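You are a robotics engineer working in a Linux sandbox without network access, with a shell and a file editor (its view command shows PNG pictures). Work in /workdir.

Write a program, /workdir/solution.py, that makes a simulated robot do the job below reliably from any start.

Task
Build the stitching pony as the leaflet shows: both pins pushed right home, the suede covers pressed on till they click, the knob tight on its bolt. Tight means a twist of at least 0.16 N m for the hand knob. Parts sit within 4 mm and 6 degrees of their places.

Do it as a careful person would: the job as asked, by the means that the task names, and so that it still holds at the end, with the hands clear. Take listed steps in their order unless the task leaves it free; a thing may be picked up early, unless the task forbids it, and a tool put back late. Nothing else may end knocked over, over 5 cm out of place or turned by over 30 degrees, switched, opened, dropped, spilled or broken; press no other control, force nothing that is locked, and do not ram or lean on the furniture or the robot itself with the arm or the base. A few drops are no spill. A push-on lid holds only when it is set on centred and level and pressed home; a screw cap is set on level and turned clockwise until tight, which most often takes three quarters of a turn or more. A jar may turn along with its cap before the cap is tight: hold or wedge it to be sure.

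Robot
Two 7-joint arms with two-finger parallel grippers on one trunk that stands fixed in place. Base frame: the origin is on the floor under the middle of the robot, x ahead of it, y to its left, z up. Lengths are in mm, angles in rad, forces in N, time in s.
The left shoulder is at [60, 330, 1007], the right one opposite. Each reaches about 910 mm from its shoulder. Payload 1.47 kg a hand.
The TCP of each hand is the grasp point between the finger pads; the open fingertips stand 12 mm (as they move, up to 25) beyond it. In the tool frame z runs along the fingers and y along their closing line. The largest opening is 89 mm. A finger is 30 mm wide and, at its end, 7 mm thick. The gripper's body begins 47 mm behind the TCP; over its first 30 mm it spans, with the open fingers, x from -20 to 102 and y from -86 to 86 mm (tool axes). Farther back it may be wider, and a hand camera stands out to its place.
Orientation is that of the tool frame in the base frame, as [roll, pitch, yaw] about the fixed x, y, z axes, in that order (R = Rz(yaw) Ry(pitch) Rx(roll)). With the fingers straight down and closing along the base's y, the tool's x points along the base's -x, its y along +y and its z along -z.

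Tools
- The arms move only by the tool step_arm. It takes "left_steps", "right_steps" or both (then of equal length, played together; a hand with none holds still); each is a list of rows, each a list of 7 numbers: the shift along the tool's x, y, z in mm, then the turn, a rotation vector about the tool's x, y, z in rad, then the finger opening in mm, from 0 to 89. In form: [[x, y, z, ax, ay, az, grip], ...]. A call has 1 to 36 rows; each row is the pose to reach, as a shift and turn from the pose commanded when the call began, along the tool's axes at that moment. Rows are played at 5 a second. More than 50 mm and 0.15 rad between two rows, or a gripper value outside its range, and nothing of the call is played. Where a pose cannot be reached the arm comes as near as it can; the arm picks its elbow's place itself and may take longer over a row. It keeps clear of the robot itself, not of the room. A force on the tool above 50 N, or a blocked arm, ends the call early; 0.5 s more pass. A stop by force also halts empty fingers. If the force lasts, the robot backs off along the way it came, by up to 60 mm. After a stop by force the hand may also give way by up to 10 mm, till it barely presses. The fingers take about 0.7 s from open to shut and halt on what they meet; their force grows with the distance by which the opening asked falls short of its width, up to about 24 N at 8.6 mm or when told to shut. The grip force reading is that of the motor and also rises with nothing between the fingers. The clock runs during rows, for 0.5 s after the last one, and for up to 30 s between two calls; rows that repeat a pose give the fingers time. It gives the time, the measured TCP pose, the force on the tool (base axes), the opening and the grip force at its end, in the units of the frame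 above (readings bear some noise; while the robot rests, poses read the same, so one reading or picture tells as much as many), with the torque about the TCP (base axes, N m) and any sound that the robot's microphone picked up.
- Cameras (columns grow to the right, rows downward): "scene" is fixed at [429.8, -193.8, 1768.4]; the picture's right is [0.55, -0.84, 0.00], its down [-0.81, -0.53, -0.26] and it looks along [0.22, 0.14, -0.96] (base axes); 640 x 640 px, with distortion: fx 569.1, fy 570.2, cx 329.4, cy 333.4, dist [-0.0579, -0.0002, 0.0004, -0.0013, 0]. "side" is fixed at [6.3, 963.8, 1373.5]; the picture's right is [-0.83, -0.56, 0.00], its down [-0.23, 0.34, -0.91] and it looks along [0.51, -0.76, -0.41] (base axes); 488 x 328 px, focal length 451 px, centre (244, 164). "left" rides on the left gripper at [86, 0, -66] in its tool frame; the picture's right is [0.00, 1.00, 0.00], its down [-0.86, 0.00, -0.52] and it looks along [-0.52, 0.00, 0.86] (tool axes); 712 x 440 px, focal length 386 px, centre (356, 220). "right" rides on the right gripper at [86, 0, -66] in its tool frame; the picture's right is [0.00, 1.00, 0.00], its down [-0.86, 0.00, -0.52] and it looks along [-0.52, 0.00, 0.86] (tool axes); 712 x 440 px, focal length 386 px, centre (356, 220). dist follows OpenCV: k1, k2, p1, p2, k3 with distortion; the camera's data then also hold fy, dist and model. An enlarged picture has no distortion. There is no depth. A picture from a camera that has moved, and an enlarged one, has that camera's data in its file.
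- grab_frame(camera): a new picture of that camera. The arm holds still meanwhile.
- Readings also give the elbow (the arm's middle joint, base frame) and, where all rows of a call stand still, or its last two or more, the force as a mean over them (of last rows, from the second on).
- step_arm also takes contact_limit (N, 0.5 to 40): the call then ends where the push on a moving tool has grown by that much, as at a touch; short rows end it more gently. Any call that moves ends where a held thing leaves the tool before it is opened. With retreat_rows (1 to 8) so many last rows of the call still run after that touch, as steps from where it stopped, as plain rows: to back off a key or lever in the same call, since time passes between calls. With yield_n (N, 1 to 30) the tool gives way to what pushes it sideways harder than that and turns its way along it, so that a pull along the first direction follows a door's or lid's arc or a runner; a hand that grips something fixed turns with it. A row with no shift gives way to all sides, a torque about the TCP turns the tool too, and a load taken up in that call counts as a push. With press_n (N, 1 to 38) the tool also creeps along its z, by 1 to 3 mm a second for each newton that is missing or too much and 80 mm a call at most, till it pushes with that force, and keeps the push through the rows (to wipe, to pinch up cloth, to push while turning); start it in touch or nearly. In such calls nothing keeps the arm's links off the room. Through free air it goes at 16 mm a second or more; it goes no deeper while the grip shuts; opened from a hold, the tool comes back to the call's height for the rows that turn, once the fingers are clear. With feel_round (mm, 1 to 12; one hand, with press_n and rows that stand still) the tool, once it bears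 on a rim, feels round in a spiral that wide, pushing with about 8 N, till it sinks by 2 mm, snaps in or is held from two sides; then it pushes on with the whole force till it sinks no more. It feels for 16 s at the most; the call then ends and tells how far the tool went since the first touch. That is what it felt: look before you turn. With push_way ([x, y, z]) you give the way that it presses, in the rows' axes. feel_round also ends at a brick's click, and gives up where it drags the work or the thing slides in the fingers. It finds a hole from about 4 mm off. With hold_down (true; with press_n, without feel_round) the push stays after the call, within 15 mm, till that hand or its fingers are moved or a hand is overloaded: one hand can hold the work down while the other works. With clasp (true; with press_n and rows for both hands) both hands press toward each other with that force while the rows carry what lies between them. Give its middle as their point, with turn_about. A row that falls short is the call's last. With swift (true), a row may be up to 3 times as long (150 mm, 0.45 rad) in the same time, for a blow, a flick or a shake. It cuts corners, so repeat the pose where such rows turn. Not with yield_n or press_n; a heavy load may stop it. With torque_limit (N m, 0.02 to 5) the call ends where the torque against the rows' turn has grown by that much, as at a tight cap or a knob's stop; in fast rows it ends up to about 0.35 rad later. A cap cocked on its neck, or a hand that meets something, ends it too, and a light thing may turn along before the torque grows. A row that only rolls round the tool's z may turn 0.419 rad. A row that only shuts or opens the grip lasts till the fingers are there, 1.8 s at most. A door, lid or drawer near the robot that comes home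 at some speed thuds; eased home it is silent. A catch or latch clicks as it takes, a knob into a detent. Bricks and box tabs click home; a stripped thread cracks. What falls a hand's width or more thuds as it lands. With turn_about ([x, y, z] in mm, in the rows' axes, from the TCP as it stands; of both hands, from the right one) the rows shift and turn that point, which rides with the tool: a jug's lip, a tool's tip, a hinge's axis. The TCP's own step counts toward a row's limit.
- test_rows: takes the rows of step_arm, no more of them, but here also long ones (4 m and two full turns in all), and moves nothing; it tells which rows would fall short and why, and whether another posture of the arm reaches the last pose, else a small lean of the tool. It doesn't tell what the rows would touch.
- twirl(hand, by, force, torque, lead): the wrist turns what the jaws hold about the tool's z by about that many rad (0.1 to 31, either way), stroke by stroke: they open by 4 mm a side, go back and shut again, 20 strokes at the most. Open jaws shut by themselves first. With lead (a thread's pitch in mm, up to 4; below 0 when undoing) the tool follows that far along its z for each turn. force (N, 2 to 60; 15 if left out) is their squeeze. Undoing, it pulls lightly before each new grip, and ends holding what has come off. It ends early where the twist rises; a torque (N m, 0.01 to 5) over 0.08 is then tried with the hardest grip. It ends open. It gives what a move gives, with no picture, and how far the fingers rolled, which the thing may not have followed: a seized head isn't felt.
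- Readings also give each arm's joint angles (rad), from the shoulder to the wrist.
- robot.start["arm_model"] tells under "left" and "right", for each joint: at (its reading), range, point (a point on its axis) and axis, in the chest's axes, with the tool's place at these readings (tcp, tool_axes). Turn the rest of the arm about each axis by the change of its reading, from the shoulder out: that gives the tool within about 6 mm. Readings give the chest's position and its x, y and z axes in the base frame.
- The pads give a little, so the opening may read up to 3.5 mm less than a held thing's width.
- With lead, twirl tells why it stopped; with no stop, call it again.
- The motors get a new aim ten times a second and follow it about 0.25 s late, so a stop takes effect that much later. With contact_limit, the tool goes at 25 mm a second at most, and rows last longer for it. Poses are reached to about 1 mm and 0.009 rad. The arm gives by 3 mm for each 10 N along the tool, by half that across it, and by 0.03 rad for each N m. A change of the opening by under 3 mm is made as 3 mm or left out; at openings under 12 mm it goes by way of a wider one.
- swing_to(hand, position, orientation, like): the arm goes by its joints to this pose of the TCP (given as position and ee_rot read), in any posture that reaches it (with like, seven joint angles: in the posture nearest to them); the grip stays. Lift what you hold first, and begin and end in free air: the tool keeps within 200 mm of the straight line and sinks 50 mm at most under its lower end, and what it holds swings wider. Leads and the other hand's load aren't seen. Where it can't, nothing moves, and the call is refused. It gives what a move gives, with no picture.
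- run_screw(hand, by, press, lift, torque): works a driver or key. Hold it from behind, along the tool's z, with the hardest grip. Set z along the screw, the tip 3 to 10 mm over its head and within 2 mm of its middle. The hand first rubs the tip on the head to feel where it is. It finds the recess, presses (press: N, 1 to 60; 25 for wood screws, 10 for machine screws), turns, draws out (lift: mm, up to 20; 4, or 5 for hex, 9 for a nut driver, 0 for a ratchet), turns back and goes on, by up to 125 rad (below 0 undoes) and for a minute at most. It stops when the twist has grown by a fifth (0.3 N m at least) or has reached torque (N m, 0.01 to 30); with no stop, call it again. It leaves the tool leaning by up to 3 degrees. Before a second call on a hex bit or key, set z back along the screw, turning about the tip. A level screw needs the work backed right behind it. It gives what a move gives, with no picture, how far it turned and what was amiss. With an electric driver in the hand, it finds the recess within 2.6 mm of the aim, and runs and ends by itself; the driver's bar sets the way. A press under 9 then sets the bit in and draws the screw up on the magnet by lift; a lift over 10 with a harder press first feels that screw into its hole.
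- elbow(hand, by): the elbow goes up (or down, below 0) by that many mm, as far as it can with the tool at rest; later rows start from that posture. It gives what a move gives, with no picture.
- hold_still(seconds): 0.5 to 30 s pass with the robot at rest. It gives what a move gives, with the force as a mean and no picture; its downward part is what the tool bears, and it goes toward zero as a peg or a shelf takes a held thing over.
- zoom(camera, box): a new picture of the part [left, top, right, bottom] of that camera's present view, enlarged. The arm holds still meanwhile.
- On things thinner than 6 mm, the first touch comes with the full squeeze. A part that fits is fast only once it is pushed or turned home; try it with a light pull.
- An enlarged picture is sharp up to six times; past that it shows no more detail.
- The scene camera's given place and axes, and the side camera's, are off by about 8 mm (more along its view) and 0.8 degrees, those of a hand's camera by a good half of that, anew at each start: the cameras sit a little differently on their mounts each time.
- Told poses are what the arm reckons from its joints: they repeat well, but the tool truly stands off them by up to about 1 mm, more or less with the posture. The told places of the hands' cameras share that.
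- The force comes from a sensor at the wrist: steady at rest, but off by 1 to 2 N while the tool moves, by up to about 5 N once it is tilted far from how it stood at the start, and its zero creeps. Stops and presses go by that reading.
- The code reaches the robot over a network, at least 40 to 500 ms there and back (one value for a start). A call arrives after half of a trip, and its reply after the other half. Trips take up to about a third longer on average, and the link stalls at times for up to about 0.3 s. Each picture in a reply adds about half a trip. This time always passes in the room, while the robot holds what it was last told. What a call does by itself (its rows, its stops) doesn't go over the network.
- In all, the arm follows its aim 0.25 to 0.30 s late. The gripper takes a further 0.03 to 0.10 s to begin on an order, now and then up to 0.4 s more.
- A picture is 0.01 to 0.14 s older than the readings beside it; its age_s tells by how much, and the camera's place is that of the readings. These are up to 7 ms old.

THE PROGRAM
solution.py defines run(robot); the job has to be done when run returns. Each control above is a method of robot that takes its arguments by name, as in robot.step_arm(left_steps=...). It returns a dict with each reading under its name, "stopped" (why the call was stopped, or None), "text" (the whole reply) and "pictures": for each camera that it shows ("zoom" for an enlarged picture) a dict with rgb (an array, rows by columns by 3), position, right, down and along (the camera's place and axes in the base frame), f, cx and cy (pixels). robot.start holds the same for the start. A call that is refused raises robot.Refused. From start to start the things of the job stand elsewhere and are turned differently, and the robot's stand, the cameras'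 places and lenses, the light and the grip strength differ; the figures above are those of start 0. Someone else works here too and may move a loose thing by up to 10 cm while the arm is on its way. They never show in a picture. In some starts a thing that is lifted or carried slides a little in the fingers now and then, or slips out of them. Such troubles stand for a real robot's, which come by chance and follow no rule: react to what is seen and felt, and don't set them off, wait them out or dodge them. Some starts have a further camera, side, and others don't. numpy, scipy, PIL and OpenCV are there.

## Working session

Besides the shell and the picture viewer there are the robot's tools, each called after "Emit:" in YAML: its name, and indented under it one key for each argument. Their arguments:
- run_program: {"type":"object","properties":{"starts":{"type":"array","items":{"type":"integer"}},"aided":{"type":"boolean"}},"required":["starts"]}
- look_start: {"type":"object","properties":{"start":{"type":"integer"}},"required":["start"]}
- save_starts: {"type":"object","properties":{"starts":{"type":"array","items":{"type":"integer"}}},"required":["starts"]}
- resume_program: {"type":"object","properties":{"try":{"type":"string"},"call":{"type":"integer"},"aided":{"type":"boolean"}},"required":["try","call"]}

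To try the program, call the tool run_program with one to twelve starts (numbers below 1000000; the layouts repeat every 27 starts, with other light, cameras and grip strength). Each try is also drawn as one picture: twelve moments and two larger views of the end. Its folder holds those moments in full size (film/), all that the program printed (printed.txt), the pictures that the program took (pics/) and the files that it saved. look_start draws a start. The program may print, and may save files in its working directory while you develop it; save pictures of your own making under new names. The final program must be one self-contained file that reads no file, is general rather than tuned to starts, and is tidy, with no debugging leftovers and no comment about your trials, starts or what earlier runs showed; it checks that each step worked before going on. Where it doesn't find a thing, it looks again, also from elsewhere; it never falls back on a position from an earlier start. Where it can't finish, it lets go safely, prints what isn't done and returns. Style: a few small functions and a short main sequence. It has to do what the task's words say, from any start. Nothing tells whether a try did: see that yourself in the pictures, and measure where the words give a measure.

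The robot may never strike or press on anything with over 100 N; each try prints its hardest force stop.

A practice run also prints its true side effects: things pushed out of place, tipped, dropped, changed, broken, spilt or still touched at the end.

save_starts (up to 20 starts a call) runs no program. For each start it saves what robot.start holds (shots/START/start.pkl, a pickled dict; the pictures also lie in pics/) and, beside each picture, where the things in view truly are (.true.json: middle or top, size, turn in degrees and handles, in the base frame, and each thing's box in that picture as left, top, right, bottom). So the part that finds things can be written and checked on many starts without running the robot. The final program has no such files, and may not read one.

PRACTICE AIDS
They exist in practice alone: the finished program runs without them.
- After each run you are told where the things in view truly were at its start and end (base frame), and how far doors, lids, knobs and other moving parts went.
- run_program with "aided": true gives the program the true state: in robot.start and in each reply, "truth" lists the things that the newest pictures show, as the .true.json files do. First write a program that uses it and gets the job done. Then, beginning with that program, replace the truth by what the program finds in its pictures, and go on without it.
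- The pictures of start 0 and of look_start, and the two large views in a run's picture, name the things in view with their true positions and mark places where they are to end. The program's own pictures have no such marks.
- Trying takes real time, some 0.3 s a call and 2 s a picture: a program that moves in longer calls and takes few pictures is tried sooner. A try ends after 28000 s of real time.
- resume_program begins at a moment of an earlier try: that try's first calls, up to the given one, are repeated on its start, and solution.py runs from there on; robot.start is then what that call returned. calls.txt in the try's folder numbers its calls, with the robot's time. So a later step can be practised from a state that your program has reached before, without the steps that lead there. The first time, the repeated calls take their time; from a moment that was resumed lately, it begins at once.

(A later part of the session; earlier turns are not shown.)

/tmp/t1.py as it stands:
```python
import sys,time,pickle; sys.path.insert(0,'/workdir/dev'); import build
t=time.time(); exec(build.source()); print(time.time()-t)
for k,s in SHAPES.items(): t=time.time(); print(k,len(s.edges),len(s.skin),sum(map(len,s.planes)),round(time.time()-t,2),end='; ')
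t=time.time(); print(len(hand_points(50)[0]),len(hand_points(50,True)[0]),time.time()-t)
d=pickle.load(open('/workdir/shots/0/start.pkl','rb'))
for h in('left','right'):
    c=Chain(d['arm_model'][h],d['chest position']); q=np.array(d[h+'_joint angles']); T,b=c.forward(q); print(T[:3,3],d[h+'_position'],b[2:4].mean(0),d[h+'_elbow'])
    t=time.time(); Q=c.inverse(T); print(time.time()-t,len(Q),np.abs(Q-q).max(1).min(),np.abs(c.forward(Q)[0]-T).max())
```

```bash
cd /workdir; grep -n "INSTALL knob" runs/036_start6/log.txt | head -1; awk '/INSTALL washer/{p=1} p' runs/036_start6/log.txt | cut -c1-230 | head -150
```

```text
249:[473 758s c115] INSTALL knob
[426 688s c104] INSTALL washer
[426 688s c104]  LOCATE washer
[434 704s c105]   find washer [ 620.8 -363.7  763.6] up [-0.92, 0.38, 0.0] 0.86 2 views true[0.8 1.3 0.6]
[434 704s c107]  grip washer right price 7.2 w 27.4 z [-0.04, 0.26, -0.96] -> [0.74, 0.26, -0.62] local [-16.    5.8 -17. ]
[440 713s c107]  recheck washer d[-0.1  1.  -0.2] r[-0.2  0.   0. ] share 0.84/63 1 views true[0.7 2.3 0.3]
[443 718s c107]   width 27.2 F [-1.  -0.2  1.6]
[445 720s c108]  load washer tool d [-1.5  0.6 -0.8] r [-0.4  0.4  1.1] share 0.82/82 1 views true[0.1 1.4 0.9]
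[445 720s c108]  PUT washer
[453 730s c109]   recheck base d[ 0.6  0.6 -0.1] r[ 0.1 -0.  -0. ] share 0.83/1845 3 views true[1.1 0.5 0.8]
[453 730s c109]   recheck bolt d[-0.   0.5 -1.5] r[ 1.6 -0.   0.1] share 0.78/181 3 views true[-0.1  0.9  1.3]
[453 730s c110]   load washer tool d [-0.2  0.   0. ] r [-0.  -0.1  0. ] share 0.84/137 3 views true[-0.7  0.5  0.6]
[453 730s c110]   STEADY bolt
[453 730s c111]    grip bolt left price 4.9 w 22 z [-0.0, -0.85, -0.52] -> [-0.0, -0.85, -0.52] local [ -0.    0.1 -29.7]
[456 738s c111]    recheck bolt d[-0.1  0.  -0.6] r[-0.6 -0.   0.1] share 0.66/53 1 views true[-0.2  0.9  0.7]
[459 743s c111]     width 22.1 F [-0.6 -0.7  0.3]
[462 743s c112]   recheck base d[ 0.1 -0.1 -0.5] r[0.1 0.2 0. ] share 0.81/1528 3 views true[1.2 0.4 0.3]
[462 743s c112]   recheck bolt d[-0.2  0.3 -1.2] r[ 1.1  0.  -0.5] share 0.80/169 3 views true[0.2 0.5 1.1]
[462 743s c112]   load washer tool d [-0.  0.  0.] r [-0.  -0.1  0. ] share 0.80/93 3 views true[-0.6  0.6  0.6]
[464 751s c112]     > stopped in row 21 (right hand): CONTACT
[464 751s c112]   push 6 short 1.5 side [ 0.   0.  -0.1] F [ 0.3 -1.5 -0.4] w 27.2 stopped
[466 751s c113]   recheck base d[ 0.9  1.5 -0. ] r[-0.3  0.1 -0.1] share 0.83/844 2 views true[1.1 1.9 0.2]
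[466 751s c113]   recheck bolt d[-0.   0.3 -1.5] r[ 1.1 -0.   0. ] share 0.83/93 2 views true[1.5 0.5 0.9]
[466 751s c113]   load washer tool d [0. 0. 0.] r [0. 0. 0.] share 0.00/5 2 views true[0.1 0.6 0.8]
[473 758s c114]   recheck base d[-0.3 -0.5  0.6] r[ 0.2 -0.2 -0.2] share 0.78/2011 3 views true[0.7 1.4 0.8]
[473 758s c114]   recheck bolt d[-0.8  0.  -1. ] r[ 0.8 -0.  -0.9] share 0.64/176 3 views true[-0.1 -0.6  1.9]
[473 758s c115]   recheck washer d[-1.6  0.1  1.3] r[ 0.3 -0.  -0.1] share 0.82/71 3 views true[-0.5  1.8  2.1]
[473 758s c115]   rest washer short 1.6 fast False
[473 758s c115] checkpoint 473
[473 758s c115] INSTALL knob
[473 758s c115]  LOCATE knob
[482 775s c116]   find knob [ 585.5 -447.1  762.9] up [0.02, 0.01, 1.0] 0.80 2 views true[0.5 0.9 0.9]
[482 775s c119]  grip knob right price 8.3 w 35.8 z [-0.02, 0.02, -1.0] -> [0.01, 1.0, -0.0] local [ 0.   0.  27.1]
[485 781s c119]  recheck knob d[ 0.5 -0.8 -0.5] r[ 0.1  0.2 -0.2] share 0.81/164 1 views true[1.  0.1 0.4]
[488 786s c119]   width 35.5 F [-0.2 -0.6 -0.9]
[490 789s c120]  load knob tool d [-0.9  0.6  0.6] r [1.2 2.5 0. ] share 0.73/150 1 views true[-0.   1.2 -0.5]
[490 789s c120]  PUT knob
[502 806s c122]   recheck base d[-0.  -0.4  0.1] r[-0.1  0.   0.2] share 0.78/1970 3 views true[0.7 1.  1. ]
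[502 806s c122]   recheck bolt d[-0.4  0.2 -0.6] r[ 0.7 -0.  -0.4] share 0.70/148 3 views true[ 0.4 -0.7  2.4]
[502 806s c122]   load knob tool d [ 1.3  0.4 -1.1] r [0.1 1.9 0.6] share 0.72/316 3 views true[0.1 0.4 1.1]
[502 806s c123]   STEADY bolt
[502 806s c123]    grip bolt left price 5.1 w 22 z [-0.01, -0.7, -0.71] -> [-0.01, -0.7, -0.71] local [ -0.    6.3 -28.8]
[506 815s c124]    recheck bolt d[ 0.4  0.2 -0.8] r[-0.7  0.  -0.4] share 0.62/67 1 views true[ 0.7 -0.6  1.7]
[509 820s c124]     width 22.1 F [ 0.4 -0.9  0.7]
[512 820s c125]   recheck base d[ 0.1 -0.1 -0.3] r[-0.2  0.  -0.1] share 0.79/1391 3 views true[0.7 0.9 0.7]
[512 820s c125]   recheck bolt d[-0.3 -0.1 -0.6] r[ 0.4 -0.  -0.3] share 0.78/145 3 views true[ 0.5 -0.8  2.2]
[512 820s c125]   load knob tool d [0.1 0.  0.1] r [ 0.  -0.6  0. ] share 0.73/258 3 views true[0.1 0.6 1.2]
[514 827s c126]   push 6 short -2.5 side [ 0.5 -0.   0. ] F [-0.5 -5.   0.2] w 35.5 FREE
[517 827s c126]   recheck base d[-0.   0.2  0. ] r[-0.2 -0.  -0.1] share 0.77/1188 3 views true[0.7 0.1 0.7]
[517 827s c127]   recheck bolt d[ 0.   0.  -0.1] r[-0.1  0.  -0.1] share 0.74/73 3 views true[ 0.8 -2.1  1.7]
[517 827s c127]   load knob tool d [-0.1  0.   0.2] r [0.  0.6 0. ] share 0.73/261 3 views true[0.8 1.2 0.8]
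[518 832s c127]   screw 2.09 -> 2.09 Mz -0.046 F [-2.6 -1.6 -4.7] w 35.8 at [ 562.4 -223.4  867.7] q7 -0.21 elbow [ 215.1 -558.9 1118.1]
[520 837s c127]   screw -2.09 -> -2.09 Mz -0.006 F [-0.7 -0.5 -0.3] w 35.5 at [ 561.6 -233.6  866.8] q7 -1.9 elbow [ 174.1 -605.1 1013. ]
[521 839s c127]     > stopped in row 8 (right hand): CONTACT
[521 839s c127]   push 4 short 3.2 side [ 1.  -0.1 -0.4] F [-1.  -0.1 -0.2] w 35.5 stopped
[522 842s c127]   screw 2.09 -> 2.09 Mz -0.037 F [-2.3 -3.4 -6.2] w 35.8 at [ 564.2 -221.   866.4] q7 -0.22 elbow [ 217.9 -553.9 1123. ]
[524 847s c127]   screw -2.09 -> -2.09 Mz 0.029 F [-0.6  0.7  4.4] w 35.5 at [ 561.5 -229.   865.1] q7 -1.92 elbow [ 177.1 -603.  1020. ]
[525 849s c127]   push 4 short 0.7 side [ 1.3 -0.1 -1.3] F [ 0.3 -3.1 -0.3] w 35.5 FREE
[526 852s c127]   screw 2.09 -> 2.09 Mz -0.039 F [-1.5 -3.2 -9.7] w 35.8 at [ 564.8 -218.1  865.7] q7 -0.24 elbow [ 220.8 -550.9 1125. ]
[528 857s c127]   screw -2.09 -> -2.09 Mz 0.003 F [-1.4 -0.2  0.5] w 35.8 at [ 562.4 -231.   865.8] q7 -1.94 elbow [ 178.2 -603.  1023.9]
[529 860s c127]     > stopped in row 7 (right hand): CONTACT
[529 860s c127]   push 4 short 0.7 side [ 1.1 -0.1 -1. ] F [ 0.7  0.4 -0.9] w 35.5 stopped
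[530 862s c127] PRINT Starting this step afresh: the thread doesn't take the knob
[530 862s c127] CLEAR_HANDS
[535 872s c127]  SET_DOWN
[535 872s c128]   PUT knob STAGE [ 557.  -399.5  749. ] up[0. 0. 1.]
[539 879s c129]    load knob tool d [-0.   0.   0.2] r [-0.   0.7  0. ] share 0.75/163 1 views true[0.5 0.3 0.6]
[541 882s c129]      > stopped in row 7 (right hand): CONTACT
[541 882s c129]    push 6 short 0.5 side [-0.4  0.   0. ] F [-0.2 -0.5 -0.7] w 35.5 stopped
[542 882s c129]    load knob tool d [-0.1 -0.   0.1] r [-0.   0.3  0. ] share 0.74/163 1 views true[-0.2 -0.   0. ]
[544 886s c129]    rest knob short 0.5 fast False
[545 888s c129] LOCATE base
[552 897s c130]  find base [ 565.1 -153.9  850.3] up [0.01, -0.0, 1.0] 0.79 2 views true[ 1.1  0.1 81.3]
[552 897s c130] INSTALL knob
[552 897s c130]  LOCATE knob
[558 905s c131]   find knob [ 556.5 -398.4  762.8] up [0.03, 0.0, 1.0] 0.86 2 views true[0.5 0.6 0.8]
[558 905s c133]  grip knob right price 8.4 w 35.8 z [-0.03, 0.02, -1.0] -> [0.02, 1.0, -0.01] local [ 0.  -0.  27.1]
[561 911s c133]  recheck knob d[-0.3  0.9  0. ] r[-0.5  0.1 -0.2] share 0.83/163 1 views true[0.2 1.4 0.8]
[564 916s c133]   width 35.8 F [ 0.  -0.3 -0.7]
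[566 918s c133]  load knob tool d [-0.4  0.6  0.7] r [1.1 0.7 0.3] share 0.73/153 1 views true[ 0.9  1.  -0.9]
[566 918s c133]  PUT knob
[578 936s c135]   recheck base d[-0.2  0.4  0.8] r[ 0.4 -0.1  0.3] share 0.77/1935 3 views true[ 0.8 -0.1  0.9]
[578 936s c135]   recheck bolt d[0.2 0.1 0.3] r[-0.4  0.   0.2] share 0.48/150 3 views true[-0.2 -4.   3.3]
[578 936s c135]   load knob tool d [ 0.6  0.2 -1.2] r [-0.1  1.3  0.1] share 0.69/298 3 views true[ 0.5  0.6 -0.1]
[578 936s c135]   STEADY bolt
[578 936s c136]    grip bolt left price 5.1 w 22 z [-0.01, -0.71, -0.7] -> [-0.01, -0.71, -0.7] local [ -0.    6.3 -28.8]
[582 946s c136]    recheck bolt d[ 0.1  0.1 -0.7] r[-0.7  0.  -0.1] share 0.54/67 1 views true[-0.1 -3.9  2.6]
[585 951s c136]     width 21.8 F [-0.2 -1.1  0.4]
[588 951s c137]   recheck base d[ 0.1 -0.2 -0.2] r[-0.1  0.  -0.2] share 0.76/1349 3 views true[ 0.9 -0.3  0.6]
[588 951s c137]   recheck bolt d[0.1 0.1 0.2] r[-0.4  0.  -0.1] share 0.66/147 3 views true[-0.1 -4.1  2.9]
[588 951s c137]   load knob tool d [ 0.  0. -0.] r [ 0.  -0.6  0. ] share 0.68/241 3 views true[ 0.5  0.8 -0. ]
[590 958s c137]     > stopped in row 11 (right hand): CONTACT
[590 958s c137]   push 6 short 0.9 side [ 0.9 -0.  -0.8] F [-0.3  0.1 -0.1] w 35.2 stopped
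[593 958s c138]   recheck base d[ 0.5 -0.5 -0.3] r[-0.2 -0.  -0.1] share 0.81/1180 3 views true[ 0.4 -0.8  0.4]
[593 958s c138]   recheck bolt d[0.1 0.1 0.1] r[ 0.  -0.  -0.1] share 0.63/75 3 views true[ 0.3 -6.2  2.5]
[593 958s c139]   load knob tool d [ 1.7  0.2 -1.9] r [-0.  -3.7  0.1] share 0.71/267 3 views true[ 0.9 -0.5  1.9]
[594 963s c139]   screw 2.09 -> 2.10 Mz -0.046 F [ 0.5 -0.3 -2.3] w 35.2 at [ 563.3 -219.1  866.1] q7 -0.26 elbow [ 224.1 -548.  1125. ]
[595 966s c139]     > stopped in row 9 (right hand): CONTACT
[602 972s c140]   recheck base d[ 0.1  0.4 -0.4] r[ 0.2 -0.1  0. ] share 0.80/1960 3 views true[ 0.5 -0.4 -0. ]
[602 972s c140]   recheck bolt d[-0.3  0.1 -0.1] r[ 0.   0.  -0.3] share 0.59/97 3 views true[ 0.8 -3.1  1.9]
[602 972s c140]   recheck knob d[ 0.1  1.8 -1.7] r[0.9 0.  0. ] share 0.70/282 3 views true[ 1.3 -1.2 -0.2]
[602 972s c140]   rest knob short -1.9 fast True
[602 972s c140]  TIGHTEN knob knob
[602 972s c140]   STEADY bolt
[602 972s c140]    grip bolt left price 5.1 w 22 z [-0.02, -0.87, -0.5] -> [-0.02, -0.87, -0.5] local [ -0.    0.1 -29.7]
[604 975s c140]    recheck bolt d[0.1 0.1 0. ] r[ 0.  -0.  -0.1] share 0.63/53 1 views true[ 0.9 -3.1  1.9]
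[607 980s c140]     width 21.8 F [-0.1 -1.   0.3]
[607 980s c142]   grip knob right price 14.3 w 35.8 z [0.02, 1.0, -0.0] -> [0.02, 1.0, -0.0] local [-0.  -0.  27.1]
[610 985s c142]   recheck knob d[-1.4 -0.2 -1. ] r[ 0.4  0.1 -0.4] share 0.67/148 1 views true[-0.  -1.3  2. ]
[613 990s c142]    width 35.5 F [-0.4  0.3  0.2]
[614 992s c142]   screw 2.09 -> 2.09 Mz -0.032 F [ 2.4 -0.3  0.1] w 35.5 at [ 562.4 -226.1  865.3] q7 -0.79 elbow [ 226.2 -549.1 1122. ]
[616 996s c142]   screw -2.09 -> -2.10 Mz -0.014 F [ 0.3 -0.1  0.2] w 49.3 at [ 561.2 -226.   865. ] q7 -2.56 elbow [ 185.1 -599.1 1025.9]
[618 999s c142]   screw 2.09 -> 2.09 Mz -0.030 F [ 0.8 -1.1 -0.3] w 35.2 at [ 561.2 -225.5  865.1] q7 -0.8 elbow [ 224.9 -549.1 1122.9]
[620 1002s c142]   screw -2.09 -> -2.09 Mz -0.014 F [0.3 0.3 0.4] w 49.3 at [ 560.9 -225.   865.4] q7 -2.57 elbow [ 187.1 -598.9 1028.9]
[622 1006s c142]   screw 2.09 -> 2.09 Mz -0.022 F [ 1.2 -0.8 -0.3] w 35.2 at [ 560.6 -224.6  865. ] q7 -0.81 elbow [ 226.1 -547.9 1123.2]
[624 1008s c142]   screw -2.09 -> -2.10 Mz -0.013 F [0.2 0.  0.4] w 49.3 at [ 561.1 -224.1  865.1] q7 -2.58 elbow [ 188.  -598.2 1030. ]
[626 1012s c142]   screw 2.09 -> 2.10 Mz -0.061 F [ 0.8 -1.2  0. ] w 35.2 at [ 561.  -223.8  865. ] q7 -0.81 elbow [ 226.9 -546.  1123.8]
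[628 1015s c142]   screw -2.10 -> -2.10 Mz -0.006 F [0.6 0.3 0.3] w 48.6 at [ 561.  -224.3  865.2] q7 -2.58 elbow [ 188.  -598.1 1030.8]
[630 1018s c142]   screw 2.09 -> 2.10 Mz -0.037 F [ 0.8 -2.5 -0.8] w 35.2 at [ 560.9 -223.1  864.8] q7 -0.81 elbow [ 227.9 -546.  1125. ]
[632 1022s c142]   screw -2.10 -> -2.10 Mz -0.016 F [0.6 0.4 0.6] w 48.6 at [ 561.  -223.5  864.9] q7 -2.59 elbow [ 188.  -598.1 1031.9]
[634 1025s c142]   screw 2.09 -> 2.10 Mz -0.024 F [ 1.2 -1.2  0.1] w 34.9 at [ 561.1 -222.6  865. ] q7 -0.81 elbow [ 228.2 -545.1 1126. ]
[636 1028s c142]   screw -2.10 -> -2.10 Mz -0.005 F [ 0.5 -0.1  0.2] w 48.6 at [ 561.2 -222.8  865. ] q7 -2.59 elbow [ 189.1 -597.  1032.9]
[638 1031s c142]   screw 2.09 -> 2.10 Mz -0.034 F [ 1.1 -0.6  0.3] w 34.9 at [ 561.7 -222.2  865. ] q7 -0.82 elbow [ 229. -544. 1126.]
[640 1034s c142]   screw -2.10 -> -2.10 Mz -0.034 F [0.4 0.  0.2] w 48.6 at [ 561.3 -221.6  865. ] q7 -2.6 elbow [ 191.1 -596.  1034. ]
[642 1038s c142]   screw 2.09 -> 2.10 Mz -0.044 F [ 2.8 -0.7 -0.3] w 34.9 at [ 561.4 -222.2  864.7] q7 -0.82 elbow [ 228.  -544.1 1128. ]
[644 1041s c142]   screw -2.10 -> -2.10 Mz -0.005 F [0.2 0.  0.2] w 48.6 at [ 561.  -221.7  865.1] q7 -2.61 elbow [ 191. -596. 1035.]
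[646 1044s c142]   screw 2.09 -> 2.10 Mz -0.046 F [ 2.7 -0.3  0. ] w 34.6 at [ 561.4 -221.8  864.7] q7 -0.82 elbow [ 229.  -543.1 1128.1]
[648 1047s c142]   screw -2.10 -> -2.10 Mz -0.004 F [0.3 0.3 0.4] w 48.6 at [ 561.1 -221.7  865.3] q7 -2.62 elbow [ 191.  -595.  1037.9]
[650 1051s c142]   screw 2.09 -> 2.10 Mz -0.032 F [ 2.4 -0.5 -0.2] w 34.9 at [ 561.5 -221.4  864.7] q7 -0.83 elbow [ 230.  -542.  1129.2]
[652 1054s c142]   screw -2.10 -> -2.10 Mz -0.004 F [ 0.2 -0.4  0.6] w 48.6 at [ 560.8 -220.   864.6] q7 -2.62 elbow [ 192.  -594.9 1038. ]
[654 1057s c142]   screw 2.09 -> 2.10 Mz -0.014 F [ 1.2 -0.2  0.3] w 34.9 at [ 561.9 -220.2  864.9] q7 -0.83 elbow [ 230.1 -541.  1129. ]
[656 1060s c142]   screw -2.10 -> -2.10 Mz 0.007 F [-0.1  0.3  0.1] w 48.6 at [ 561.4 -220.   865.4] q7 -2.63 elbow [ 191.9 -595.  1041. ]
[658 1064s c142]   screw 2.09 -> 2.10 Mz -0.026 F [ 2.8 -0.2 -0.6] w 34.9 at [ 561.5 -220.3  864.8] q7 -0.84 elbow [ 230.  -540.  1130.9]
[660 1067s c142]   screw -2.10 -> -2.10 Mz -0.003 F [ 0.1 -0.   0.2] w 48.6 at [ 560.9 -219.9  864.9] q7 -2.64 elbow [ 193.2 -593.9 1042.9]
[662 1070s c142]   screw 2.09 -> 2.10 Mz -0.031 F [ 2.3 -0.2 -0.8] w 34.9 at [ 561.8 -219.7  864.8] q7 -0.84 elbow [ 232.  -538.9 1131. ]
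[664 1073s c142]   screw -2.10 -> -2.10 Mz 0.004 F [0.6 0.4 0. ] w 48.6 at [ 561.  -218.9  864.8] q7 -2.64 elbow [ 194.  -592.8 1044. ]
[666 1076s c142]   screw 2.09 -> 2.10 Mz -0.026 F [ 1.5 -0.4  0.3] w 34.9 at [ 561.6 -218.8  864.7] q7 -0.84 elbow [ 232.  -538.  1132.3]
[668 1080s c142]   screw -2.10 -> -2.10 Mz -0.003 F [-0.2  0.3  0.1] w 48.6 at [ 561.4 -219.1  864.3] q7 -2.65 elbow [ 194.9 -591.9 1044.8]
[670 1083s c142]   screw 2.09 -> 2.09 Mz -0.013 F [ 1.3 -0.5  0.1] w 34.9 at [ 561.3 -218.6  864.7] q7 -0.85 elbow [ 232.2 -538.1 1132. ]
[672 1086s c142]   screw -2.09 -> -2.10 Mz 0.007 F [-0.1 -0.1  0.1] w 48.6 at [ 561.1 -218.8  864.6] q7 -2.66 elbow [ 194.9 -592.2 1047.1]
[674 1089s c142]   screw 2.09 -> 2.10 Mz -0.015 F [ 2.3  0.  -0.5] w 34.9 at [ 561.5 -218.3  864.8] q7 -0.85 elbow [ 232.9 -537.  1133.1]
[676 1092s c142]   screw -2.10 -> -2.10 Mz -0.013 F [-0.   0.4  0.2] w 48.6 at [ 562.  -217.7  864.4] q7 -2.66 elbow [ 196.9 -591.1 1047.8]
[678 1096s c142]   screw 2.09 -> 2.09 Mz -0.033 F [2.3 0.  0.6] w 34.9 at [ 561.5 -217.3  864.8] q7 -0.86 elbow [ 234. -536. 1134.]
[680 1098s c142]   screw -2.09 -> -2.10 Mz -0.002 F [-0.4  0.1  0.2] w 48.6 at [ 560.9 -217.5  864.5] q7 -2.66 elbow [ 197.  -591.1 1049.9]
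[682 1102s c142]     > stopped in row 6 (right hand): the torque grew by the amount asked
[682 1102s c142]   screw 2.09 -> 1.27 Mz 0.166 F [ 0.4  0.2 -0.3] w 34.9 at [ 561.4 -217.4  864.5] q7 -1.6 elbow [ 221.1 -559.  1108. ]
[683 1103s c142]   screw 0.08 -> 0.08 Mz -0.213 F [0.2 0.1 0. ] w 34.9 at [ 561.5 -217.5  864.5] q7 -1.54 elbow [ 223. -557. 1110.]
[684 1104s c142]   screw 0.08 -> 0.08 Mz -0.162 F [-0.1  0.1 -0.1] w 34.9 at [ 561.8 -217.5  864.3] q7 -1.48 elbow [ 224. -555. 1112.]
[685 1105s c142]   screw 0.08 -> 0.08 Mz -0.282 F [ 0.8  0.2 -0.4] w 34.9 at [ 562.2 -217.7  864.6] q7 -1.41 elbow [ 225.8 -553.  1115. ]
[686 1106s c142]   screw 0.08 -> 0.08 Mz -0.295 F [0.3 0.3 0.1] w 34.9 at [ 562.2 -217.8  864.4] q7 -1.34 elbow [ 227.  -550.7 1117. ]
[693 1112s c143]   recheck base d[-0.5  1.2 -0.4] r[-0.   0.1 -0.1] share 0.81/2010 3 views true[ 1.1  0.9 -0.5]
```

```bash
cd /workdir && cat /tmp/w/t1.py; cp /tmp/w/t1.py dev/t1.py; for s in 0 4 14 9; do echo "=== $s"; awk '/INSTALL knob/{p=1} p' runs/036_start$s/log.txt | grep "screw\|push\|PRINT\|load knob\|grip bolt" | cut -c1-190 | head -42; done
```

```text
import pickle,numpy as np,sys
np.set_printoptions(precision=2,suppress=True)
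def recs(run):
    f=open(f'/workdir/runs/{run}/rec.pkl','rb'); R=[]
    while True:
        try: R.append(pickle.load(f))
        except EOFError: return R
run,a,b=sys.argv[1],int(sys.argv[2]),int(sys.argv[3])
for r in recs(run):
    if r['what']=='move' and a<=r['n']<=b:
        s=r['state']; rows=r['args'].get('right_steps') or r['args'].get('left_steps')
        print(r['n'],r['control'][:4],'L' if 'left_steps' in r['args'] else 'R',np.array(rows[-1]) if rows else '',{k:v for k,v in r['args'].items() if k.endswith(('limit','_n'))},'STOP' if r['stopped'] else '','R',s['right_position'],s['right_force'],'L',s['left_position'],s['left_force'])
=== 0
[851 1220s c184]  load knob tool d [-2.7 -0.5  1.8] r [-0.7  1.7  0.1] share 0.78/141 1 views true[-0.5 -3.4 -1.4]
[861 1233s c187]   load knob tool d [ 2.  -0.4 -1.6] r [ 0.7  1.9 -0. ] share 0.67/326 3 views true[ 0.4 -0.8  0.3]
[861 1233s c188]    grip bolt left price 5.9 w 22 z [-0.0, -0.86, -0.51] -> [-0.0, -0.86, -0.51] local [ -0.    0.1 -29.7]
[871 1249s c190]   load knob tool d [-0.1 -0.   0.1] r [-0.  -0.2 -0. ] share 0.68/226 3 views true[ 0.4 -0.5  0.2]
[873 1255s c191]   push 6 short 3.0 side [0.7 0.  0.2] F [ 1.5 -1.1  1. ] w 36.0 stopped
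[876 1255s c192]   load knob tool d [-0.1 -0.  -0. ] r [ 0.1 -1.1  0.2] share 0.77/240 3 views true[ 0.9 -0.7 -0.5]
[877 1260s c192]   screw 2.09 -> 2.09 Mz -0.099 F [ 1.9 -1.   0.3] w 36.0 at [606.  -87.6 868.8] q7 -0.73 elbow [ 286.  -504.1 1091.8]
[879 1265s c193]   screw -2.09 -> -2.09 Mz -0.074 F [-0.   1.6 -0.3] w 36.0 at [ 606.6 -101.1  869.4] q7 -2.45 elbow [ 261.  -549.9 1000. ]
[880 1267s c193]   push 4 short -4.8 side [ 0.1 -0.  -0. ] F [ 1.  -0.5  0.7] w 36.0 FREE
[881 1270s c193]   screw 2.09 -> 2.10 Mz -0.103 F [-0.2 -1.5 -6.2] w 36.0 at [608.4 -81.  867.2] q7 -0.74 elbow [ 289.  -500.9 1090.9]
[883 1275s c193]   screw -2.10 -> -2.10 Mz -0.058 F [ 0.3  1.  -1.4] w 36.0 at [607.  -92.5 868.5] q7 -2.46 elbow [ 265.  -545.9 1000. ]
[884 1276s c193]   push 4 short -3.8 side [ 0.3 -0.  -0.2] F [ 1.  -0.2  0.7] w 36.0 FREE
[885 1278s c193]   screw 2.09 -> 2.09 Mz -0.102 F [ -0.   -2.6 -11.1] w 36.0 at [610.  -77.3 867.8] q7 -0.74 elbow [ 291.  -497.9 1090.8]
[887 1284s c193]   screw -2.09 -> -2.09 Mz -0.070 F [ 0.2  1.  -0.1] w 36.0 at [607.  -90.7 868.4] q7 -2.46 elbow [ 266.2 -545.  1001. ]
[888 1285s c193]   push 4 short -4.1 side [ 0.4 -0.   0.2] F [ 0.8 -0.2  0.7] w 36.0 FREE
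[889 1286s c193] PRINT Starting this step afresh: the thread doesn't take the knob
[896 1300s c193]    load knob tool d [-0.5 -0.  -0.6] r [ 0.   0.7 -0. ] share 0.77/141 1 views true[ 0.  -2.4 -0.4]
[898 1304s c194]    push 6 short -0.3 side [0.6 0.6 0. ] F [ 0.8 -0.7  1.3] w 36.0 stopped
[899 1304s c194]    load knob tool d [-0.1  0.  -0.1] r [ 0. -0.  0.] share 0.79/133 1 views true[ 0.2 -1.9 -0.8]
[925 1345s c199]  load knob tool d [ 0.2 -0.6  0.2] r [-0.6  1.3 -0.2] share 0.76/150 1 views true[ 0.6 -0.8  0.8]
[936 1356s c201]   load knob tool d [ 0.4 -0.2 -1. ] r [-0.6 -1.7  0. ] share 0.74/340 3 views true[ 0.5 -2.6  1.9]
[936 1356s c202]    grip bolt left price 6.3 w 22 z [0.0, -0.86, -0.51] -> [0.0, -0.86, -0.51] local [ -0.    0.1 -29.7]
[947 1371s c203]   load knob tool d [ 0.  -0.   0.3] r [-0.   0.6  0. ] share 0.75/250 3 views true[ 0.3 -2.2  2. ]
[949 1377s c204]   push 6 short -3.5 side [ 0.8  0.  -0.5] F [ 0.5 -4.2  1. ] w 36.0 FREE
[952 1377s c205]   load knob tool d [ 0.8 -0.  -0.4] r [0.3 4.3 0.1] share 0.76/256 3 views true[ 0.6 -2.2  2.3]
[953 1382s c205]   screw 2.09 -> 2.09 Mz -0.101 F [-1.4 -2.7 -4.8] w 36.0 at [610.6 -84.5 865.8] q7 -0.23 elbow [ 297.  -491.1 1088.1]
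[955 1388s c205]   screw -2.09 -> -2.08 Mz -0.054 F [-0.8  0.8 -1.7] w 36.0 at [609.8 -94.3 864.4] q7 -1.99 elbow [ 275.1 -536.1 1005.9]
[956 1390s c205]   push 4 short 2.2 side [ 0.5  0.  -0. ] F [ 1.4 -0.3  0.1] w 36.0 stopped
[957 1393s c205]   screw 2.09 -> 2.09 Mz -0.111 F [-1.4 -2.5 -6.3] w 36.0 at [611.3 -80.9 866.1] q7 -0.22 elbow [ 299.1 -487.  1090.8]
[959 1398s c205]   screw -2.09 -> -2.09 Mz -0.023 F [0.4 1.3 4.3] w 36.0 at [608.8 -90.1 864.3] q7 -2.0 elbow [ 275.7 -535.  1010. ]
[960 1400s c205]   push 4 short 0.5 side [ 1.2  0.  -0.8] F [ 0.4 -1.   0.7] w 36.0 stopped
[961 1403s c205]   screw 2.09 -> 2.09 Mz -0.111 F [ -1.7  -2.2 -10.8] w 36.0 at [612.8 -76.6 864.9] q7 -0.24 elbow [ 300.9 -482.8 1091. ]
[963 1408s c205]   screw -2.09 -> -2.09 Mz -0.054 F [-0.6  1.1 -0.2] w 36.0 at [610.2 -88.8 864.2] q7 -2.02 elbow [ 279.  -532.1 1012.2]
[964 1410s c205]   push 4 short -1.6 side [ 1.2  0.  -0.6] F [ 1.3 -3.1  0.4] w 36.0 FREE
[965 1412s c205] PRINT Starting this step afresh: the thread doesn't take the knob
[974 1427s c206]    load knob tool d [-0.1  0.  -0. ] r [0.  0.4 0. ] share 0.72/155 1 views true[-0.6  0.4  1.3]
[976 1431s c206]    push 6 short 2.0 side [-0.3 -0.2  0. ] F [0.7 0.  1.1] w 36.0 stopped
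[977 1431s c207]    load knob tool d [-0. -0.  0.] r [ 0.   0.2 -0. ] share 0.72/155 1 views true[-0.8 -0.1  1.4]
[1003 1473s c213]  load knob tool d [-0.7 -0.4  0.6] r [-0.8  0.1  0.4] share 0.75/137 1 views true[ 1.  -1.   0.1]
[1013 1485s c216]   load knob tool d [-0.7 -0.4 -0.6] r [-0.4 -3.4 -0.1] share 0.69/313 3 views true[ 1.5 -0.8 -0.8]
[1013 1485s c217]    grip bolt left price 6.2 w 22 z [-0.01, -0.86, -0.5] -> [-0.01, -0.86, -0.5] local [ -0.    0.1 -29.7]
[1024 1501s c219]   load knob tool d [ 0.  -0.  -0.2] r [-0.  0.  0.] share 0.67/231 3 views true[ 1.3 -0.7 -0.7]
=== 4
[555 874s c143]  load knob tool d [-0.9  0.5 -0.2] r [ 0.8  1.3 -0.1] share 0.76/150 1 views true[-0.8  0.3 -0.6]
[567 888s c145]   load knob tool d [ 0.8  0.3 -0.9] r [ 0.4 -0.   0.1] share 0.78/330 3 views true[-0.4  0.8  1.2]
[567 888s c147]    grip bolt left price 6.3 w 22 z [0.0, -0.86, -0.51] -> [0.0, -0.86, -0.51] local [ -0.    0.1 -29.7]
[578 904s c148]   load knob tool d [-0.   0.   0.1] r [ 0. -0.  0.] share 0.77/268 3 views true[-0.5  0.9  1.3]
[580 910s c148]   push 6 short -3.2 side [ 1.8 -0.  -0.8] F [ 1.1 -5.7  0. ] w 36.0 FREE
[583 910s c150]   load knob tool d [ 0.8  0.1 -1. ] r [0.  0.4 0.1] share 0.76/272 3 views true[0.2 0.2 1.6]
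[584 915s c150]   screw 2.09 -> 2.10 Mz -0.021 F [ 0.6  0.  -5.4] w 36.0 at [569.  -16.2 865.3] q7 -0.33 elbow [ 297.9 -491.9 1081. ]
[586 919s c150]   screw -2.10 -> -2.10 Mz 0.010 F [-0.  -0.4 -0.8] w 36.0 at [568.3 -27.4 866.2] q7 -2.01 elbow [ 275.1 -535.   986.1]
[587 922s c150]   push 4 short 2.6 side [-0.1 -0.  -0.4] F [ 0.3 -1.  -0.2] w 36.0 stopped
[588 924s c150]   screw 2.09 -> 2.09 Mz -0.029 F [-0.8 -0.5 -7. ] w 36.0 at [570.  -12.7 866.1] q7 -0.35 elbow [ 300. -490. 1080.]
[590 929s c150]   screw -2.09 -> -2.09 Mz 0.055 F [-0.5  0.7  4.4] w 36.0 at [567.1 -22.  867.1] q7 -2.01 elbow [ 276.9 -531.9  986.1]
[591 931s c150]   push 4 short 0.5 side [ 1.1 -0.   0.1] F [-0.5 -0.8 -0.1] w 36.0 stopped
[592 934s c150]   screw 2.09 -> 2.10 Mz -0.035 F [ -0.6   0.2 -10.6] w 36.0 at [572.4  -8.5 865.4] q7 -0.35 elbow [ 302.1 -488.  1079.1]
[594 940s c150]   screw -2.10 -> -2.10 Mz 0.039 F [-0.4  1.   2.3] w 36.0 at [568.2 -18.7 867.3] q7 -2.02 elbow [ 278.9 -530.   984.9]
[595 941s c150]   push 4 short -1.1 side [ 1.6 -0.   0.2] F [-0.3 -3.8  0.6] w 36.0 FREE
[596 943s c150] PRINT Starting this step afresh: the thread doesn't take the knob
[605 958s c151]    load knob tool d [-0.2  0.  -0.1] r [-0.   0.2  0. ] share 0.77/160 1 views true[0.8 1.2 0.9]
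[607 962s c151]    push 6 short 1.1 side [0.5 0.7 0. ] F [0.  0.1 0.6] w 36.0 stopped
[608 962s c151]    load knob tool d [-0.1  0.   0. ] r [-0.  0.  0.] share 0.79/160 1 views true[0.1 1.3 0.4]
[633 1002s c155]  load knob tool d [-1.1  0.5  0.4] r [0.2 0.5 0.3] share 0.75/148 1 views true[ 0.3  0.6 -0.3]
[643 1013s c157]   load knob tool d [ 0.1  0.3 -0.1] r [-0.7 -0.3 -0.1] share 0.75/325 3 views true[0.  1.3 0.1]
[643 1013s c158]    grip bolt left price 6.4 w 22 z [-0.01, -0.87, -0.5] -> [-0.01, -0.87, -0.5] local [ -0.    0.1 -29.7]
[654 1028s c159]   load knob tool d [-0.1  0.   0.2] r [-0.  -0.2  0. ] share 0.75/256 3 views true[-0.1  1.5  0. ]
[656 1034s c160]   push 6 short 0.3 side [ 0.6 -0.  -0. ] F [ 0.1 -1.5  0. ] w 36.0 stopped
[659 1034s c161]   load knob tool d [ 1.4  0.2 -1.4] r [-0.2 -0.6  0.1] share 0.79/259 3 views true[-0.3 -0.1  1.3]
[660 1038s c161]   screw 2.09 -> 2.10 Mz -0.000 F [ 1.  -0.6 -4.8] w 36.0 at [570.4 -19.4 868.6] q7 -0.35 elbow [ 300.  -487.  1086.9]
[662 1043s c161]   screw -2.10 -> -2.10 Mz -0.000 F [ 0.1 -0.3 -1. ] w 36.0 at [569.  -29.1 868.9] q7 -2.07 elbow [ 278.9 -532.2  995.1]
[663 1045s c161]   push 4 short -2.0 side [ 0.3 -0.   0.1] F [-0.4 -1.6  0. ] w 36.0 stopped
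[664 1048s c161]   screw 2.09 -> 2.09 Mz -0.000 F [-0.1 -2.6 -7.8] w 36.0 at [572.  -15.6 868.1] q7 -0.36 elbow [ 302.  -483.8 1087. ]
[666 1053s c161]   screw -2.09 -> -2.10 Mz 0.010 F [ 0.1  0.  -1. ] w 36.0 at [569.3 -26.4 868.9] q7 -2.09 elbow [ 280.  -530.2  995.9]
[667 1056s c161]   push 4 short -4.4 side [-1.   0.  -0.1] F [ 0.1 -1.9  0. ] w 36.0 stopped
[668 1059s c161]   screw 2.09 -> 2.09 Mz 0.000 F [  0.7  -1.9 -11.5] w 36.0 at [572.  -10.3 867.6] q7 -0.36 elbow [ 304.  -479.8 1088.2]
[670 1064s c161]   screw -2.09 -> -2.09 Mz 0.010 F [ 0.1 -0.2 -0.9] w 36.0 at [567.9 -22.  869.1] q7 -2.1 elbow [ 282.9 -527.1  998.9]
[671 1066s c161]   push 4 short -4.8 side [ 0.3  0.  -0.5] F [-0.4 -1.3  0. ] w 36.0 FREE
[672 1067s c161] PRINT Starting this step afresh: the thread doesn't take the knob
[681 1082s c162]    load knob tool d [0.  0.  0.2] r [0.  0.5 0. ] share 0.75/155 1 views true[0.8 0.8 0.4]
[683 1085s c162]    push 6 short 1.4 side [ 0.4 -0.8  0. ] F [-0.1  0.1  0.6] w 36.0 stopped
[684 1085s c162]    load knob tool d [0.  0.  0.1] r [ 0.   0.2 -0. ] share 0.76/155 1 views true[-0.2  1.8  0.6]
[710 1123s c166]  load knob tool d [-1.2  0.4  0.9] r [ 0.6  3.2 -0. ] share 0.69/148 1 views true[-1.   0.6  0.3]
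[720 1136s c168]   load knob tool d [-0.2  0.2  0.1] r [ 0.9  1.3 -0.1] share 0.68/322 3 views true[-0.3  1.6  0.6]
[720 1136s c169]    grip bolt left price 6.4 w 22 z [-0.0, -0.51, -0.86] -> [-0.0, -0.51, -0.86] local [ -0.   12.2 -26.4]
[724 1145s c170] PRINT Starting this step afresh: the bolt isn't where it was
=== 14
[758 1219s c171]  load knob tool d [0.3 0.  0.3] r [ 0.  -0.2 -0. ] share 0.73/141 1 views true[-0.9  1.5 -1.4]
[770 1236s c174]   load knob tool d [ 2.1  0.4 -1.4] r [0.2 1.5 0.9] share 0.70/302 3 views true[-1.   1.2  0.2]
[770 1236s c175]    grip bolt left price 6.6 w 22 z [-0.0, -0.87, -0.5] -> [-0.0, -0.87, -0.5] local [ -0.    0.1 -29.7]
[781 1253s c177]   load knob tool d [ 0.3  0.  -0.2] r [0.  0.1 0. ] share 0.71/244 3 views true[-0.9  0.9  0.4]
[783 1260s c177]   push 6 short -2.9 side [ 0.4 -0.  -0.3] F [-1.9 -4.9  0.9] w 35.6 FREE
[786 1260s c179]   load knob tool d [ 1.   0.2 -0.5] r [0.1 1.3 0.5] share 0.76/245 3 views true[-1.  -0.4  1.1]
[787 1266s c179]   screw 2.09 -> 2.09 Mz -0.015 F [-3.5 -2.1 -4.8] w 35.6 at [ 562.5 -204.5  865.4] q7 -0.25 elbow [ 224. -556. 1111.]
[789 1271s c179]   screw -2.09 -> -2.09 Mz -0.000 F [ 1. -1.  0.] w 35.6 at [ 561.9 -214.8  863.4] q7 -1.95 elbow [ 181.9 -601.  1004.9]
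[790 1273s c179]   push 4 short 3.5 side [ 0.6 -0.  -0.4] F [-1.9 -0.8  0.9] w 35.6 stopped
[791 1276s c179]   screw 2.09 -> 2.09 Mz -0.020 F [-3.8 -3.5 -7.7] w 35.6 at [ 564.2 -201.7  864.6] q7 -0.26 elbow [ 227. -552. 1114.]
[793 1281s c179]   screw -2.09 -> -2.09 Mz 0.002 F [ 0.7 -1.  -0.3] w 35.6 at [ 562.6 -212.9  863.9] q7 -1.96 elbow [ 183.9 -600.2 1010.8]
[794 1284s c179]   push 4 short 1.4 side [ 1.3 -0.1 -1. ] F [-0.4  0.4  0.6] w 35.6 stopped
[795 1287s c179]   screw 2.09 -> 2.09 Mz -0.029 F [ -2.2  -3.4 -10.2] w 35.9 at [ 565.7 -196.8  864.5] q7 -0.27 elbow [ 230.  -548.1 1116.1]
[797 1293s c179]   screw -2.09 -> -2.09 Mz 0.037 F [ 0.1 -0.5  3.5] w 35.6 at [ 562.4 -206.6  862.7] q7 -1.97 elbow [ 189.1 -597.9 1014.9]
[798 1294s c179]   push 4 short -0.9 side [ 1.9 -0.1 -1.2] F [-0.9 -3.2  0.8] w 35.6 FREE
[799 1296s c179] PRINT Starting this step afresh: the thread doesn't take the knob
[807 1314s c181]    load knob tool d [-1.3 -0.   1.2] r [-0.2  1.3 -0.1] share 0.74/152 1 views true[-0.8 -0.6  0. ]
[809 1318s c182]    push 6 short 0.4 side [0.1 1.  0. ] F [0.7 0.3 0.3] w 35.6 stopped
[810 1318s c182]    load knob tool d [0.  0.  0.1] r [-0.  -0.3  0. ] share 0.80/150 1 views true[-0.1 -0.8  0.1]
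[833 1356s c187]  load knob tool d [0.7 0.3 1. ] r [ 0.1  1.9 -0. ] share 0.79/142 1 views true[-0.3  0.3 -0.2]
[845 1373s c189]   load knob tool d [ 0.3  0.  -0.4] r [-0.   0.3  0. ] share 0.78/308 3 views true[-1.3  1.3 -0.3]
[845 1373s c190]    grip bolt left price 6.4 w 22 z [-0.01, -0.87, -0.49] -> [-0.01, -0.87, -0.49] local [ -0.    0.1 -29.7]
[856 1391s c192]   load knob tool d [-0.1  0.   0.2] r [-0.  -0.3  0. ] share 0.78/242 3 views true[-0.6  1.5 -0.3]
[858 1398s c192]   push 6 short 3.4 side [ 0.7 -0.   1.4] F [-0.6 -0.2  1. ] w 35.9 stopped
[861 1398s c193]   load knob tool d [0.1 0.  0. ] r [-0.   0.1  0. ] share 0.74/250 3 views true[-0.6  1.6 -0.3]
[862 1404s c193]   screw 2.09 -> 2.09 Mz 0.002 F [ 0.1 -1.5 -4.6] w 35.9 at [ 564.5 -214.8  867.3] q7 -0.18 elbow [ 218.  -561.1 1107.8]
[864 1409s c193]   screw -2.09 -> -2.09 Mz 0.010 F [ 1.  -0.7 -0.1] w 35.9 at [ 563.  -223.6  869.1] q7 -1.87 elbow [ 177.  -604.   995.8]
[865 1411s c193]   push 4 short -2.1 side [0.3 0.  0.3] F [-0.9 -0.8  1.1] w 35.9 stopped
[866 1414s c193]   screw 2.09 -> 2.10 Mz -0.021 F [-0.9 -0.8 -3.9] w 35.9 at [ 563.4 -205.9  867.5] q7 -0.2 elbow [ 221.9 -557.  1111. ]
[868 1420s c193]   screw -2.10 -> -2.10 Mz 0.010 F [ 1.  -0.7 -0.4] w 35.9 at [ 562.5 -219.1  867.8] q7 -1.9 elbow [ 179.  -603.2 1003. ]
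[869 1421s c193]   push 4 short -2.2 side [ 1.  -0.   0.2] F [-0.8 -0.3  1. ] w 35.9 FREE
[870 1424s c194]   screw 2.09 -> 2.09 Mz -0.024 F [ -2.6  -2.3 -10.8] w 35.9 at [ 566.7 -201.7  865.9] q7 -0.22 elbow [ 226.1 -552.9 1113.9]
[872 1430s c194]   screw -2.09 -> -2.10 Mz 0.020 F [ 0.5 -1.  -0.8] w 35.9 at [ 564.3 -213.9  866.9] q7 -1.92 elbow [ 183.9 -600.9 1009. ]
[873 1431s c194]   push 4 short -3.0 side [ 0.6 -0.  -0.4] F [-0.8 -0.3  0.8] w 35.9 FREE
[874 1432s c194] PRINT Starting this step afresh: the thread doesn't take the knob
[887 1460s c196]    load knob tool d [-0.1 -0.  -0.2] r [ 0.   0.5 -0. ] share 0.79/142 1 views true[-0.  -0.3 -0.8]
[889 1464s c196]    push 6 short -0.6 side [ 0.7 -0.3  0. ] F [ 0.5 -0.1  0.6] w 35.9 stopped
[890 1464s c196]    load knob tool d [-0.  0. -0.] r [ 0.   0.2 -0. ] share 0.79/136 1 views true[-0.8  0.5 -0.9]
[918 1513s c202]  load knob tool d [-0.  0. -0.] r [ 0.  -0.2  0. ] share 0.77/139 1 views true[-0.6 -0.1 -0.6]
[932 1534s c204] PRINT Starting this step afresh: the bolt isn't where it was
[945 1563s c206]    load knob tool d [-0.1  0.  -0.1] r [ 0.  -0.4 -0. ] share 0.78/139 1 views true[-0.7  0.7 -1. ]
[947 1568s c207]    push 6 short -0.9 side [ 0.6 -0.1  0. ] F [0.4 0.1 0.4] w 35.9 stopped
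=== 9
[632 1023s c142]  load knob tool d [ 0.2 -0.   0.3] r [-0.   0.6  0. ] share 0.73/151 1 views true[ 0.4 -0.8  0.2]
[644 1040s c144]   load knob tool d [ 0.2  0.  -0.1] r [-0.   0.6  0. ] share 0.64/327 3 views true[-0.4  0.1  0.9]
[644 1040s c145]    grip bolt left price 7.9 w 22 z [-0.01, -0.86, -0.51] -> [-0.01, -0.86, -0.51] local [ -0.    0.1 -29.7]
[656 1057s c146]   load knob tool d [ 1.1  0.1 -0.8] r [-0.6  0.7  0.7] share 0.74/267 3 views true[-0.3 -0.7  2. ]
[658 1064s c147]   push 6 short -1.8 side [-0.2  0.   0.1] F [-1.8 -0.6 -0.1] w 35.5 stopped
[661 1064s c148]   load knob tool d [0.  0.  0.2] r [0.  1.3 0. ] share 0.77/268 3 views true[ 0.1 -1.4  1.5]
[662 1070s c148]   screw 2.09 -> 2.10 Mz -0.063 F [-3.8 -2.7 -4.5] w 35.5 at [ 520.6 -176.5  865.3] q7 -0.32 elbow [ 211.  -557.1 1126.1]
[664 1074s c148]   screw -2.10 -> -2.10 Mz -0.026 F [-0.8 -0.9  0.5] w 35.5 at [ 520.6 -187.2  863.6] q7 -1.99 elbow [ 165.9 -608.  1015.1]
[665 1076s c148]   push 4 short -0.5 side [ 1.1 -0.  -0.5] F [-0.4 -2.4  1.7] w 35.5 FREE
[666 1079s c148]   screw 2.09 -> 2.09 Mz -0.056 F [-4.1 -4.1 -6.6] w 35.9 at [ 521.8 -175.   863.6] q7 -0.33 elbow [ 213.8 -555.2 1127.2]
[668 1084s c148]   screw -2.09 -> -2.09 Mz 0.020 F [-1.2 -0.2  5.6] w 35.5 at [ 519.9 -183.6  862.7] q7 -1.99 elbow [ 168.9 -607.  1020. ]
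[669 1086s c148]   push 4 short -0.1 side [ 1.4 -0.1 -1.2] F [-0.8 -0.8  0.1] w 35.5 FREE
[670 1089s c148]   screw 2.09 -> 2.09 Mz -0.053 F [ -3.6  -3.1 -10.2] w 35.9 at [ 523.8 -171.9  863.5] q7 -0.33 elbow [ 214.9 -552.1 1130.1]
[672 1095s c148]   screw -2.09 -> -2.08 Mz 0.033 F [-0.7  0.7  5.1] w 35.5 at [ 521.  -182.3  862.5] q7 -1.99 elbow [ 171.  -606.1 1023.1]
[673 1097s c148]   push 4 short -0.9 side [ 1.2 -0.  -1. ] F [-0.1 -1.8 -0.4] w 35.5 FREE
[674 1099s c148] PRINT Starting this step afresh: the thread doesn't take the knob
[683 1117s c149]    load knob tool d [-0.6  0.1  0.6] r [ 0.5  2.6 -0.5] share 0.75/152 1 views true[-0.3 -0.6  0.1]
[685 1120s c149]    push 6 short 0.3 side [0.6 0.9 0. ] F [-0.7 -0.2  0.4] w 35.5 stopped
[686 1120s c149]    load knob tool d [ 0.  0. -0.] r [ 0. -0. -0.] share 0.76/152 1 views true[-0.2 -0.9 -0.1]
[715 1169s c155]  load knob tool d [-0.8  0.  -0.9] r [-0.   0.4  0. ] share 0.76/152 1 views true[ 0.2 -0.7 -0.2]
[726 1182s c157]   load knob tool d [-0.2  0.  -0.2] r [-0.  -0.2  0. ] share 0.66/331 3 views true[ 0.7 -0.4  0.5]
[726 1182s c159]    grip bolt left price 8.2 w 22 z [-0.0, -0.86, -0.51] -> [-0.0, -0.86, -0.51] local [ -0.    0.1 -29.7]
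[737 1198s c161]   load knob tool d [ 0.1  0.  -0.3] r [ 0.  -0.1  0. ] share 0.75/270 3 views true[ 0.6 -0.4  0.6]
[739 1206s c161]   push 6 short -3.6 side [-0.3  0.  -0.8] F [-1.6 -0.9 -0.8] w 35.9 stopped
[742 1206s c162]   load knob tool d [ 0.1  0.  -0.2] r [0.  0.9 0. ] share 0.75/270 3 views true[-0.  -0.8  1. ]
[743 1212s c163]   screw 2.09 -> 2.10 Mz -0.056 F [-0.2  2.9 -3.8] w 35.9 at [ 524.  -180.   865.4] q7 -0.29 elbow [ 209.1 -561.1 1120.1]
[751 1221s c165]    grip bolt left price 7.8 w 22 z [-0.02, -0.87, -0.5] -> [-0.02, -0.87, -0.5] local [ -0.    0.1 -29.7]
[764 1245s c167]   screw 2.09 -> 2.10 Mz -0.050 F [ 0.2 -0.3  1.2] w 35.9 at [ 520.8 -186.5  864.6] q7 -0.8 elbow [ 206.9 -564.9 1115. ]
[766 1248s c167]   screw -2.10 -> -2.10 Mz -0.031 F [ 0.3 -0.3 -0. ] w 48.8 at [ 520.6 -186.6  864.7] q7 -2.47 elbow [ 161.  -609.8  995. ]
[768 1251s c167]   screw 2.09 -> 2.10 Mz -0.040 F [-0.7  0.1  0.2] w 35.9 at [ 520.3 -186.2  864.6] q7 -0.81 elbow [ 205.9 -566.  1115. ]
[770 1254s c167]   screw -2.10 -> -2.10 Mz -0.030 F [ 0.2 -0.3  0.1] w 48.8 at [ 520.2 -185.6  864.4] q7 -2.49 elbow [ 163.2 -609.   997.1]
[772 1258s c167]   screw 2.09 -> 2.09 Mz -0.061 F [-1.3  0.   0.5] w 35.9 at [ 520.3 -185.3  864.3] q7 -0.82 elbow [ 206.9 -563.9 1117. ]
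[774 1261s c167]   screw -2.09 -> -2.09 Mz -0.030 F [ 0.1 -0.4 -0. ] w 48.8 at [ 520.4 -185.2  864.3] q7 -2.48 elbow [ 163.  -609.1  997. ]
[776 1264s c167]   screw 2.09 -> 2.10 Mz -0.030 F [-0.9  0.2  0.1] w 35.9 at [ 520.5 -185.   864.3] q7 -0.82 elbow [ 207.  -563.8 1117. ]
[778 1268s c167]   screw -2.10 -> -2.10 Mz -0.021 F [ 0.3 -0.2 -0. ] w 48.8 at [ 520.8 -185.2  864.2] q7 -2.5 elbow [ 164.  -609.   999.8]
[780 1272s c167]   screw 2.09 -> 2.10 Mz -0.029 F [-1.  -1.   0.1] w 35.9 at [ 520.3 -184.7  864.5] q7 -0.82 elbow [ 208.1 -563.  1118.9]
[782 1275s c167]   screw -2.10 -> -2.10 Mz -0.030 F [-0.1 -0.  -0.3] w 48.8 at [ 521.6 -184.4  864. ] q7 -2.49 elbow [ 164.9 -608.1 1000. ]
[784 1278s c167]   screw 2.09 -> 2.10 Mz -0.027 F [-1.1 -0.7 -0. ] w 35.9 at [ 520.1 -183.9  864.4] q7 -0.82 elbow [ 207.8 -563.  1117.9]
[786 1281s c167]   screw -2.10 -> -2.10 Mz -0.030 F [ 0.5 -0.9  0.6] w 48.8 at [ 520.8 -183.2  864.7] q7 -2.51 elbow [ 166.1 -607.9 1001.8]
[788 1285s c167]   screw 2.09 -> 2.10 Mz -0.040 F [-1.3 -0.3  0.2] w 35.9 at [ 520.7 -183.5  864.3] q7 -0.83 elbow [ 209.  -562.1 1120. ]
[790 1288s c167]   screw -2.10 -> -2.10 Mz -0.028 F [-0.5 -1.1 -0.3] w 48.8 at [ 520.6 -183.8  863.7] q7 -2.51 elbow [ 164.9 -608.  1001.8]
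[792 1292s c167]   screw 2.09 -> 2.10 Mz -0.039 F [-1.1 -1.  -0.3] w 35.9 at [ 520.6 -183.1  864.3] q7 -0.83 elbow [ 209.  -560.9 1120. ]
```

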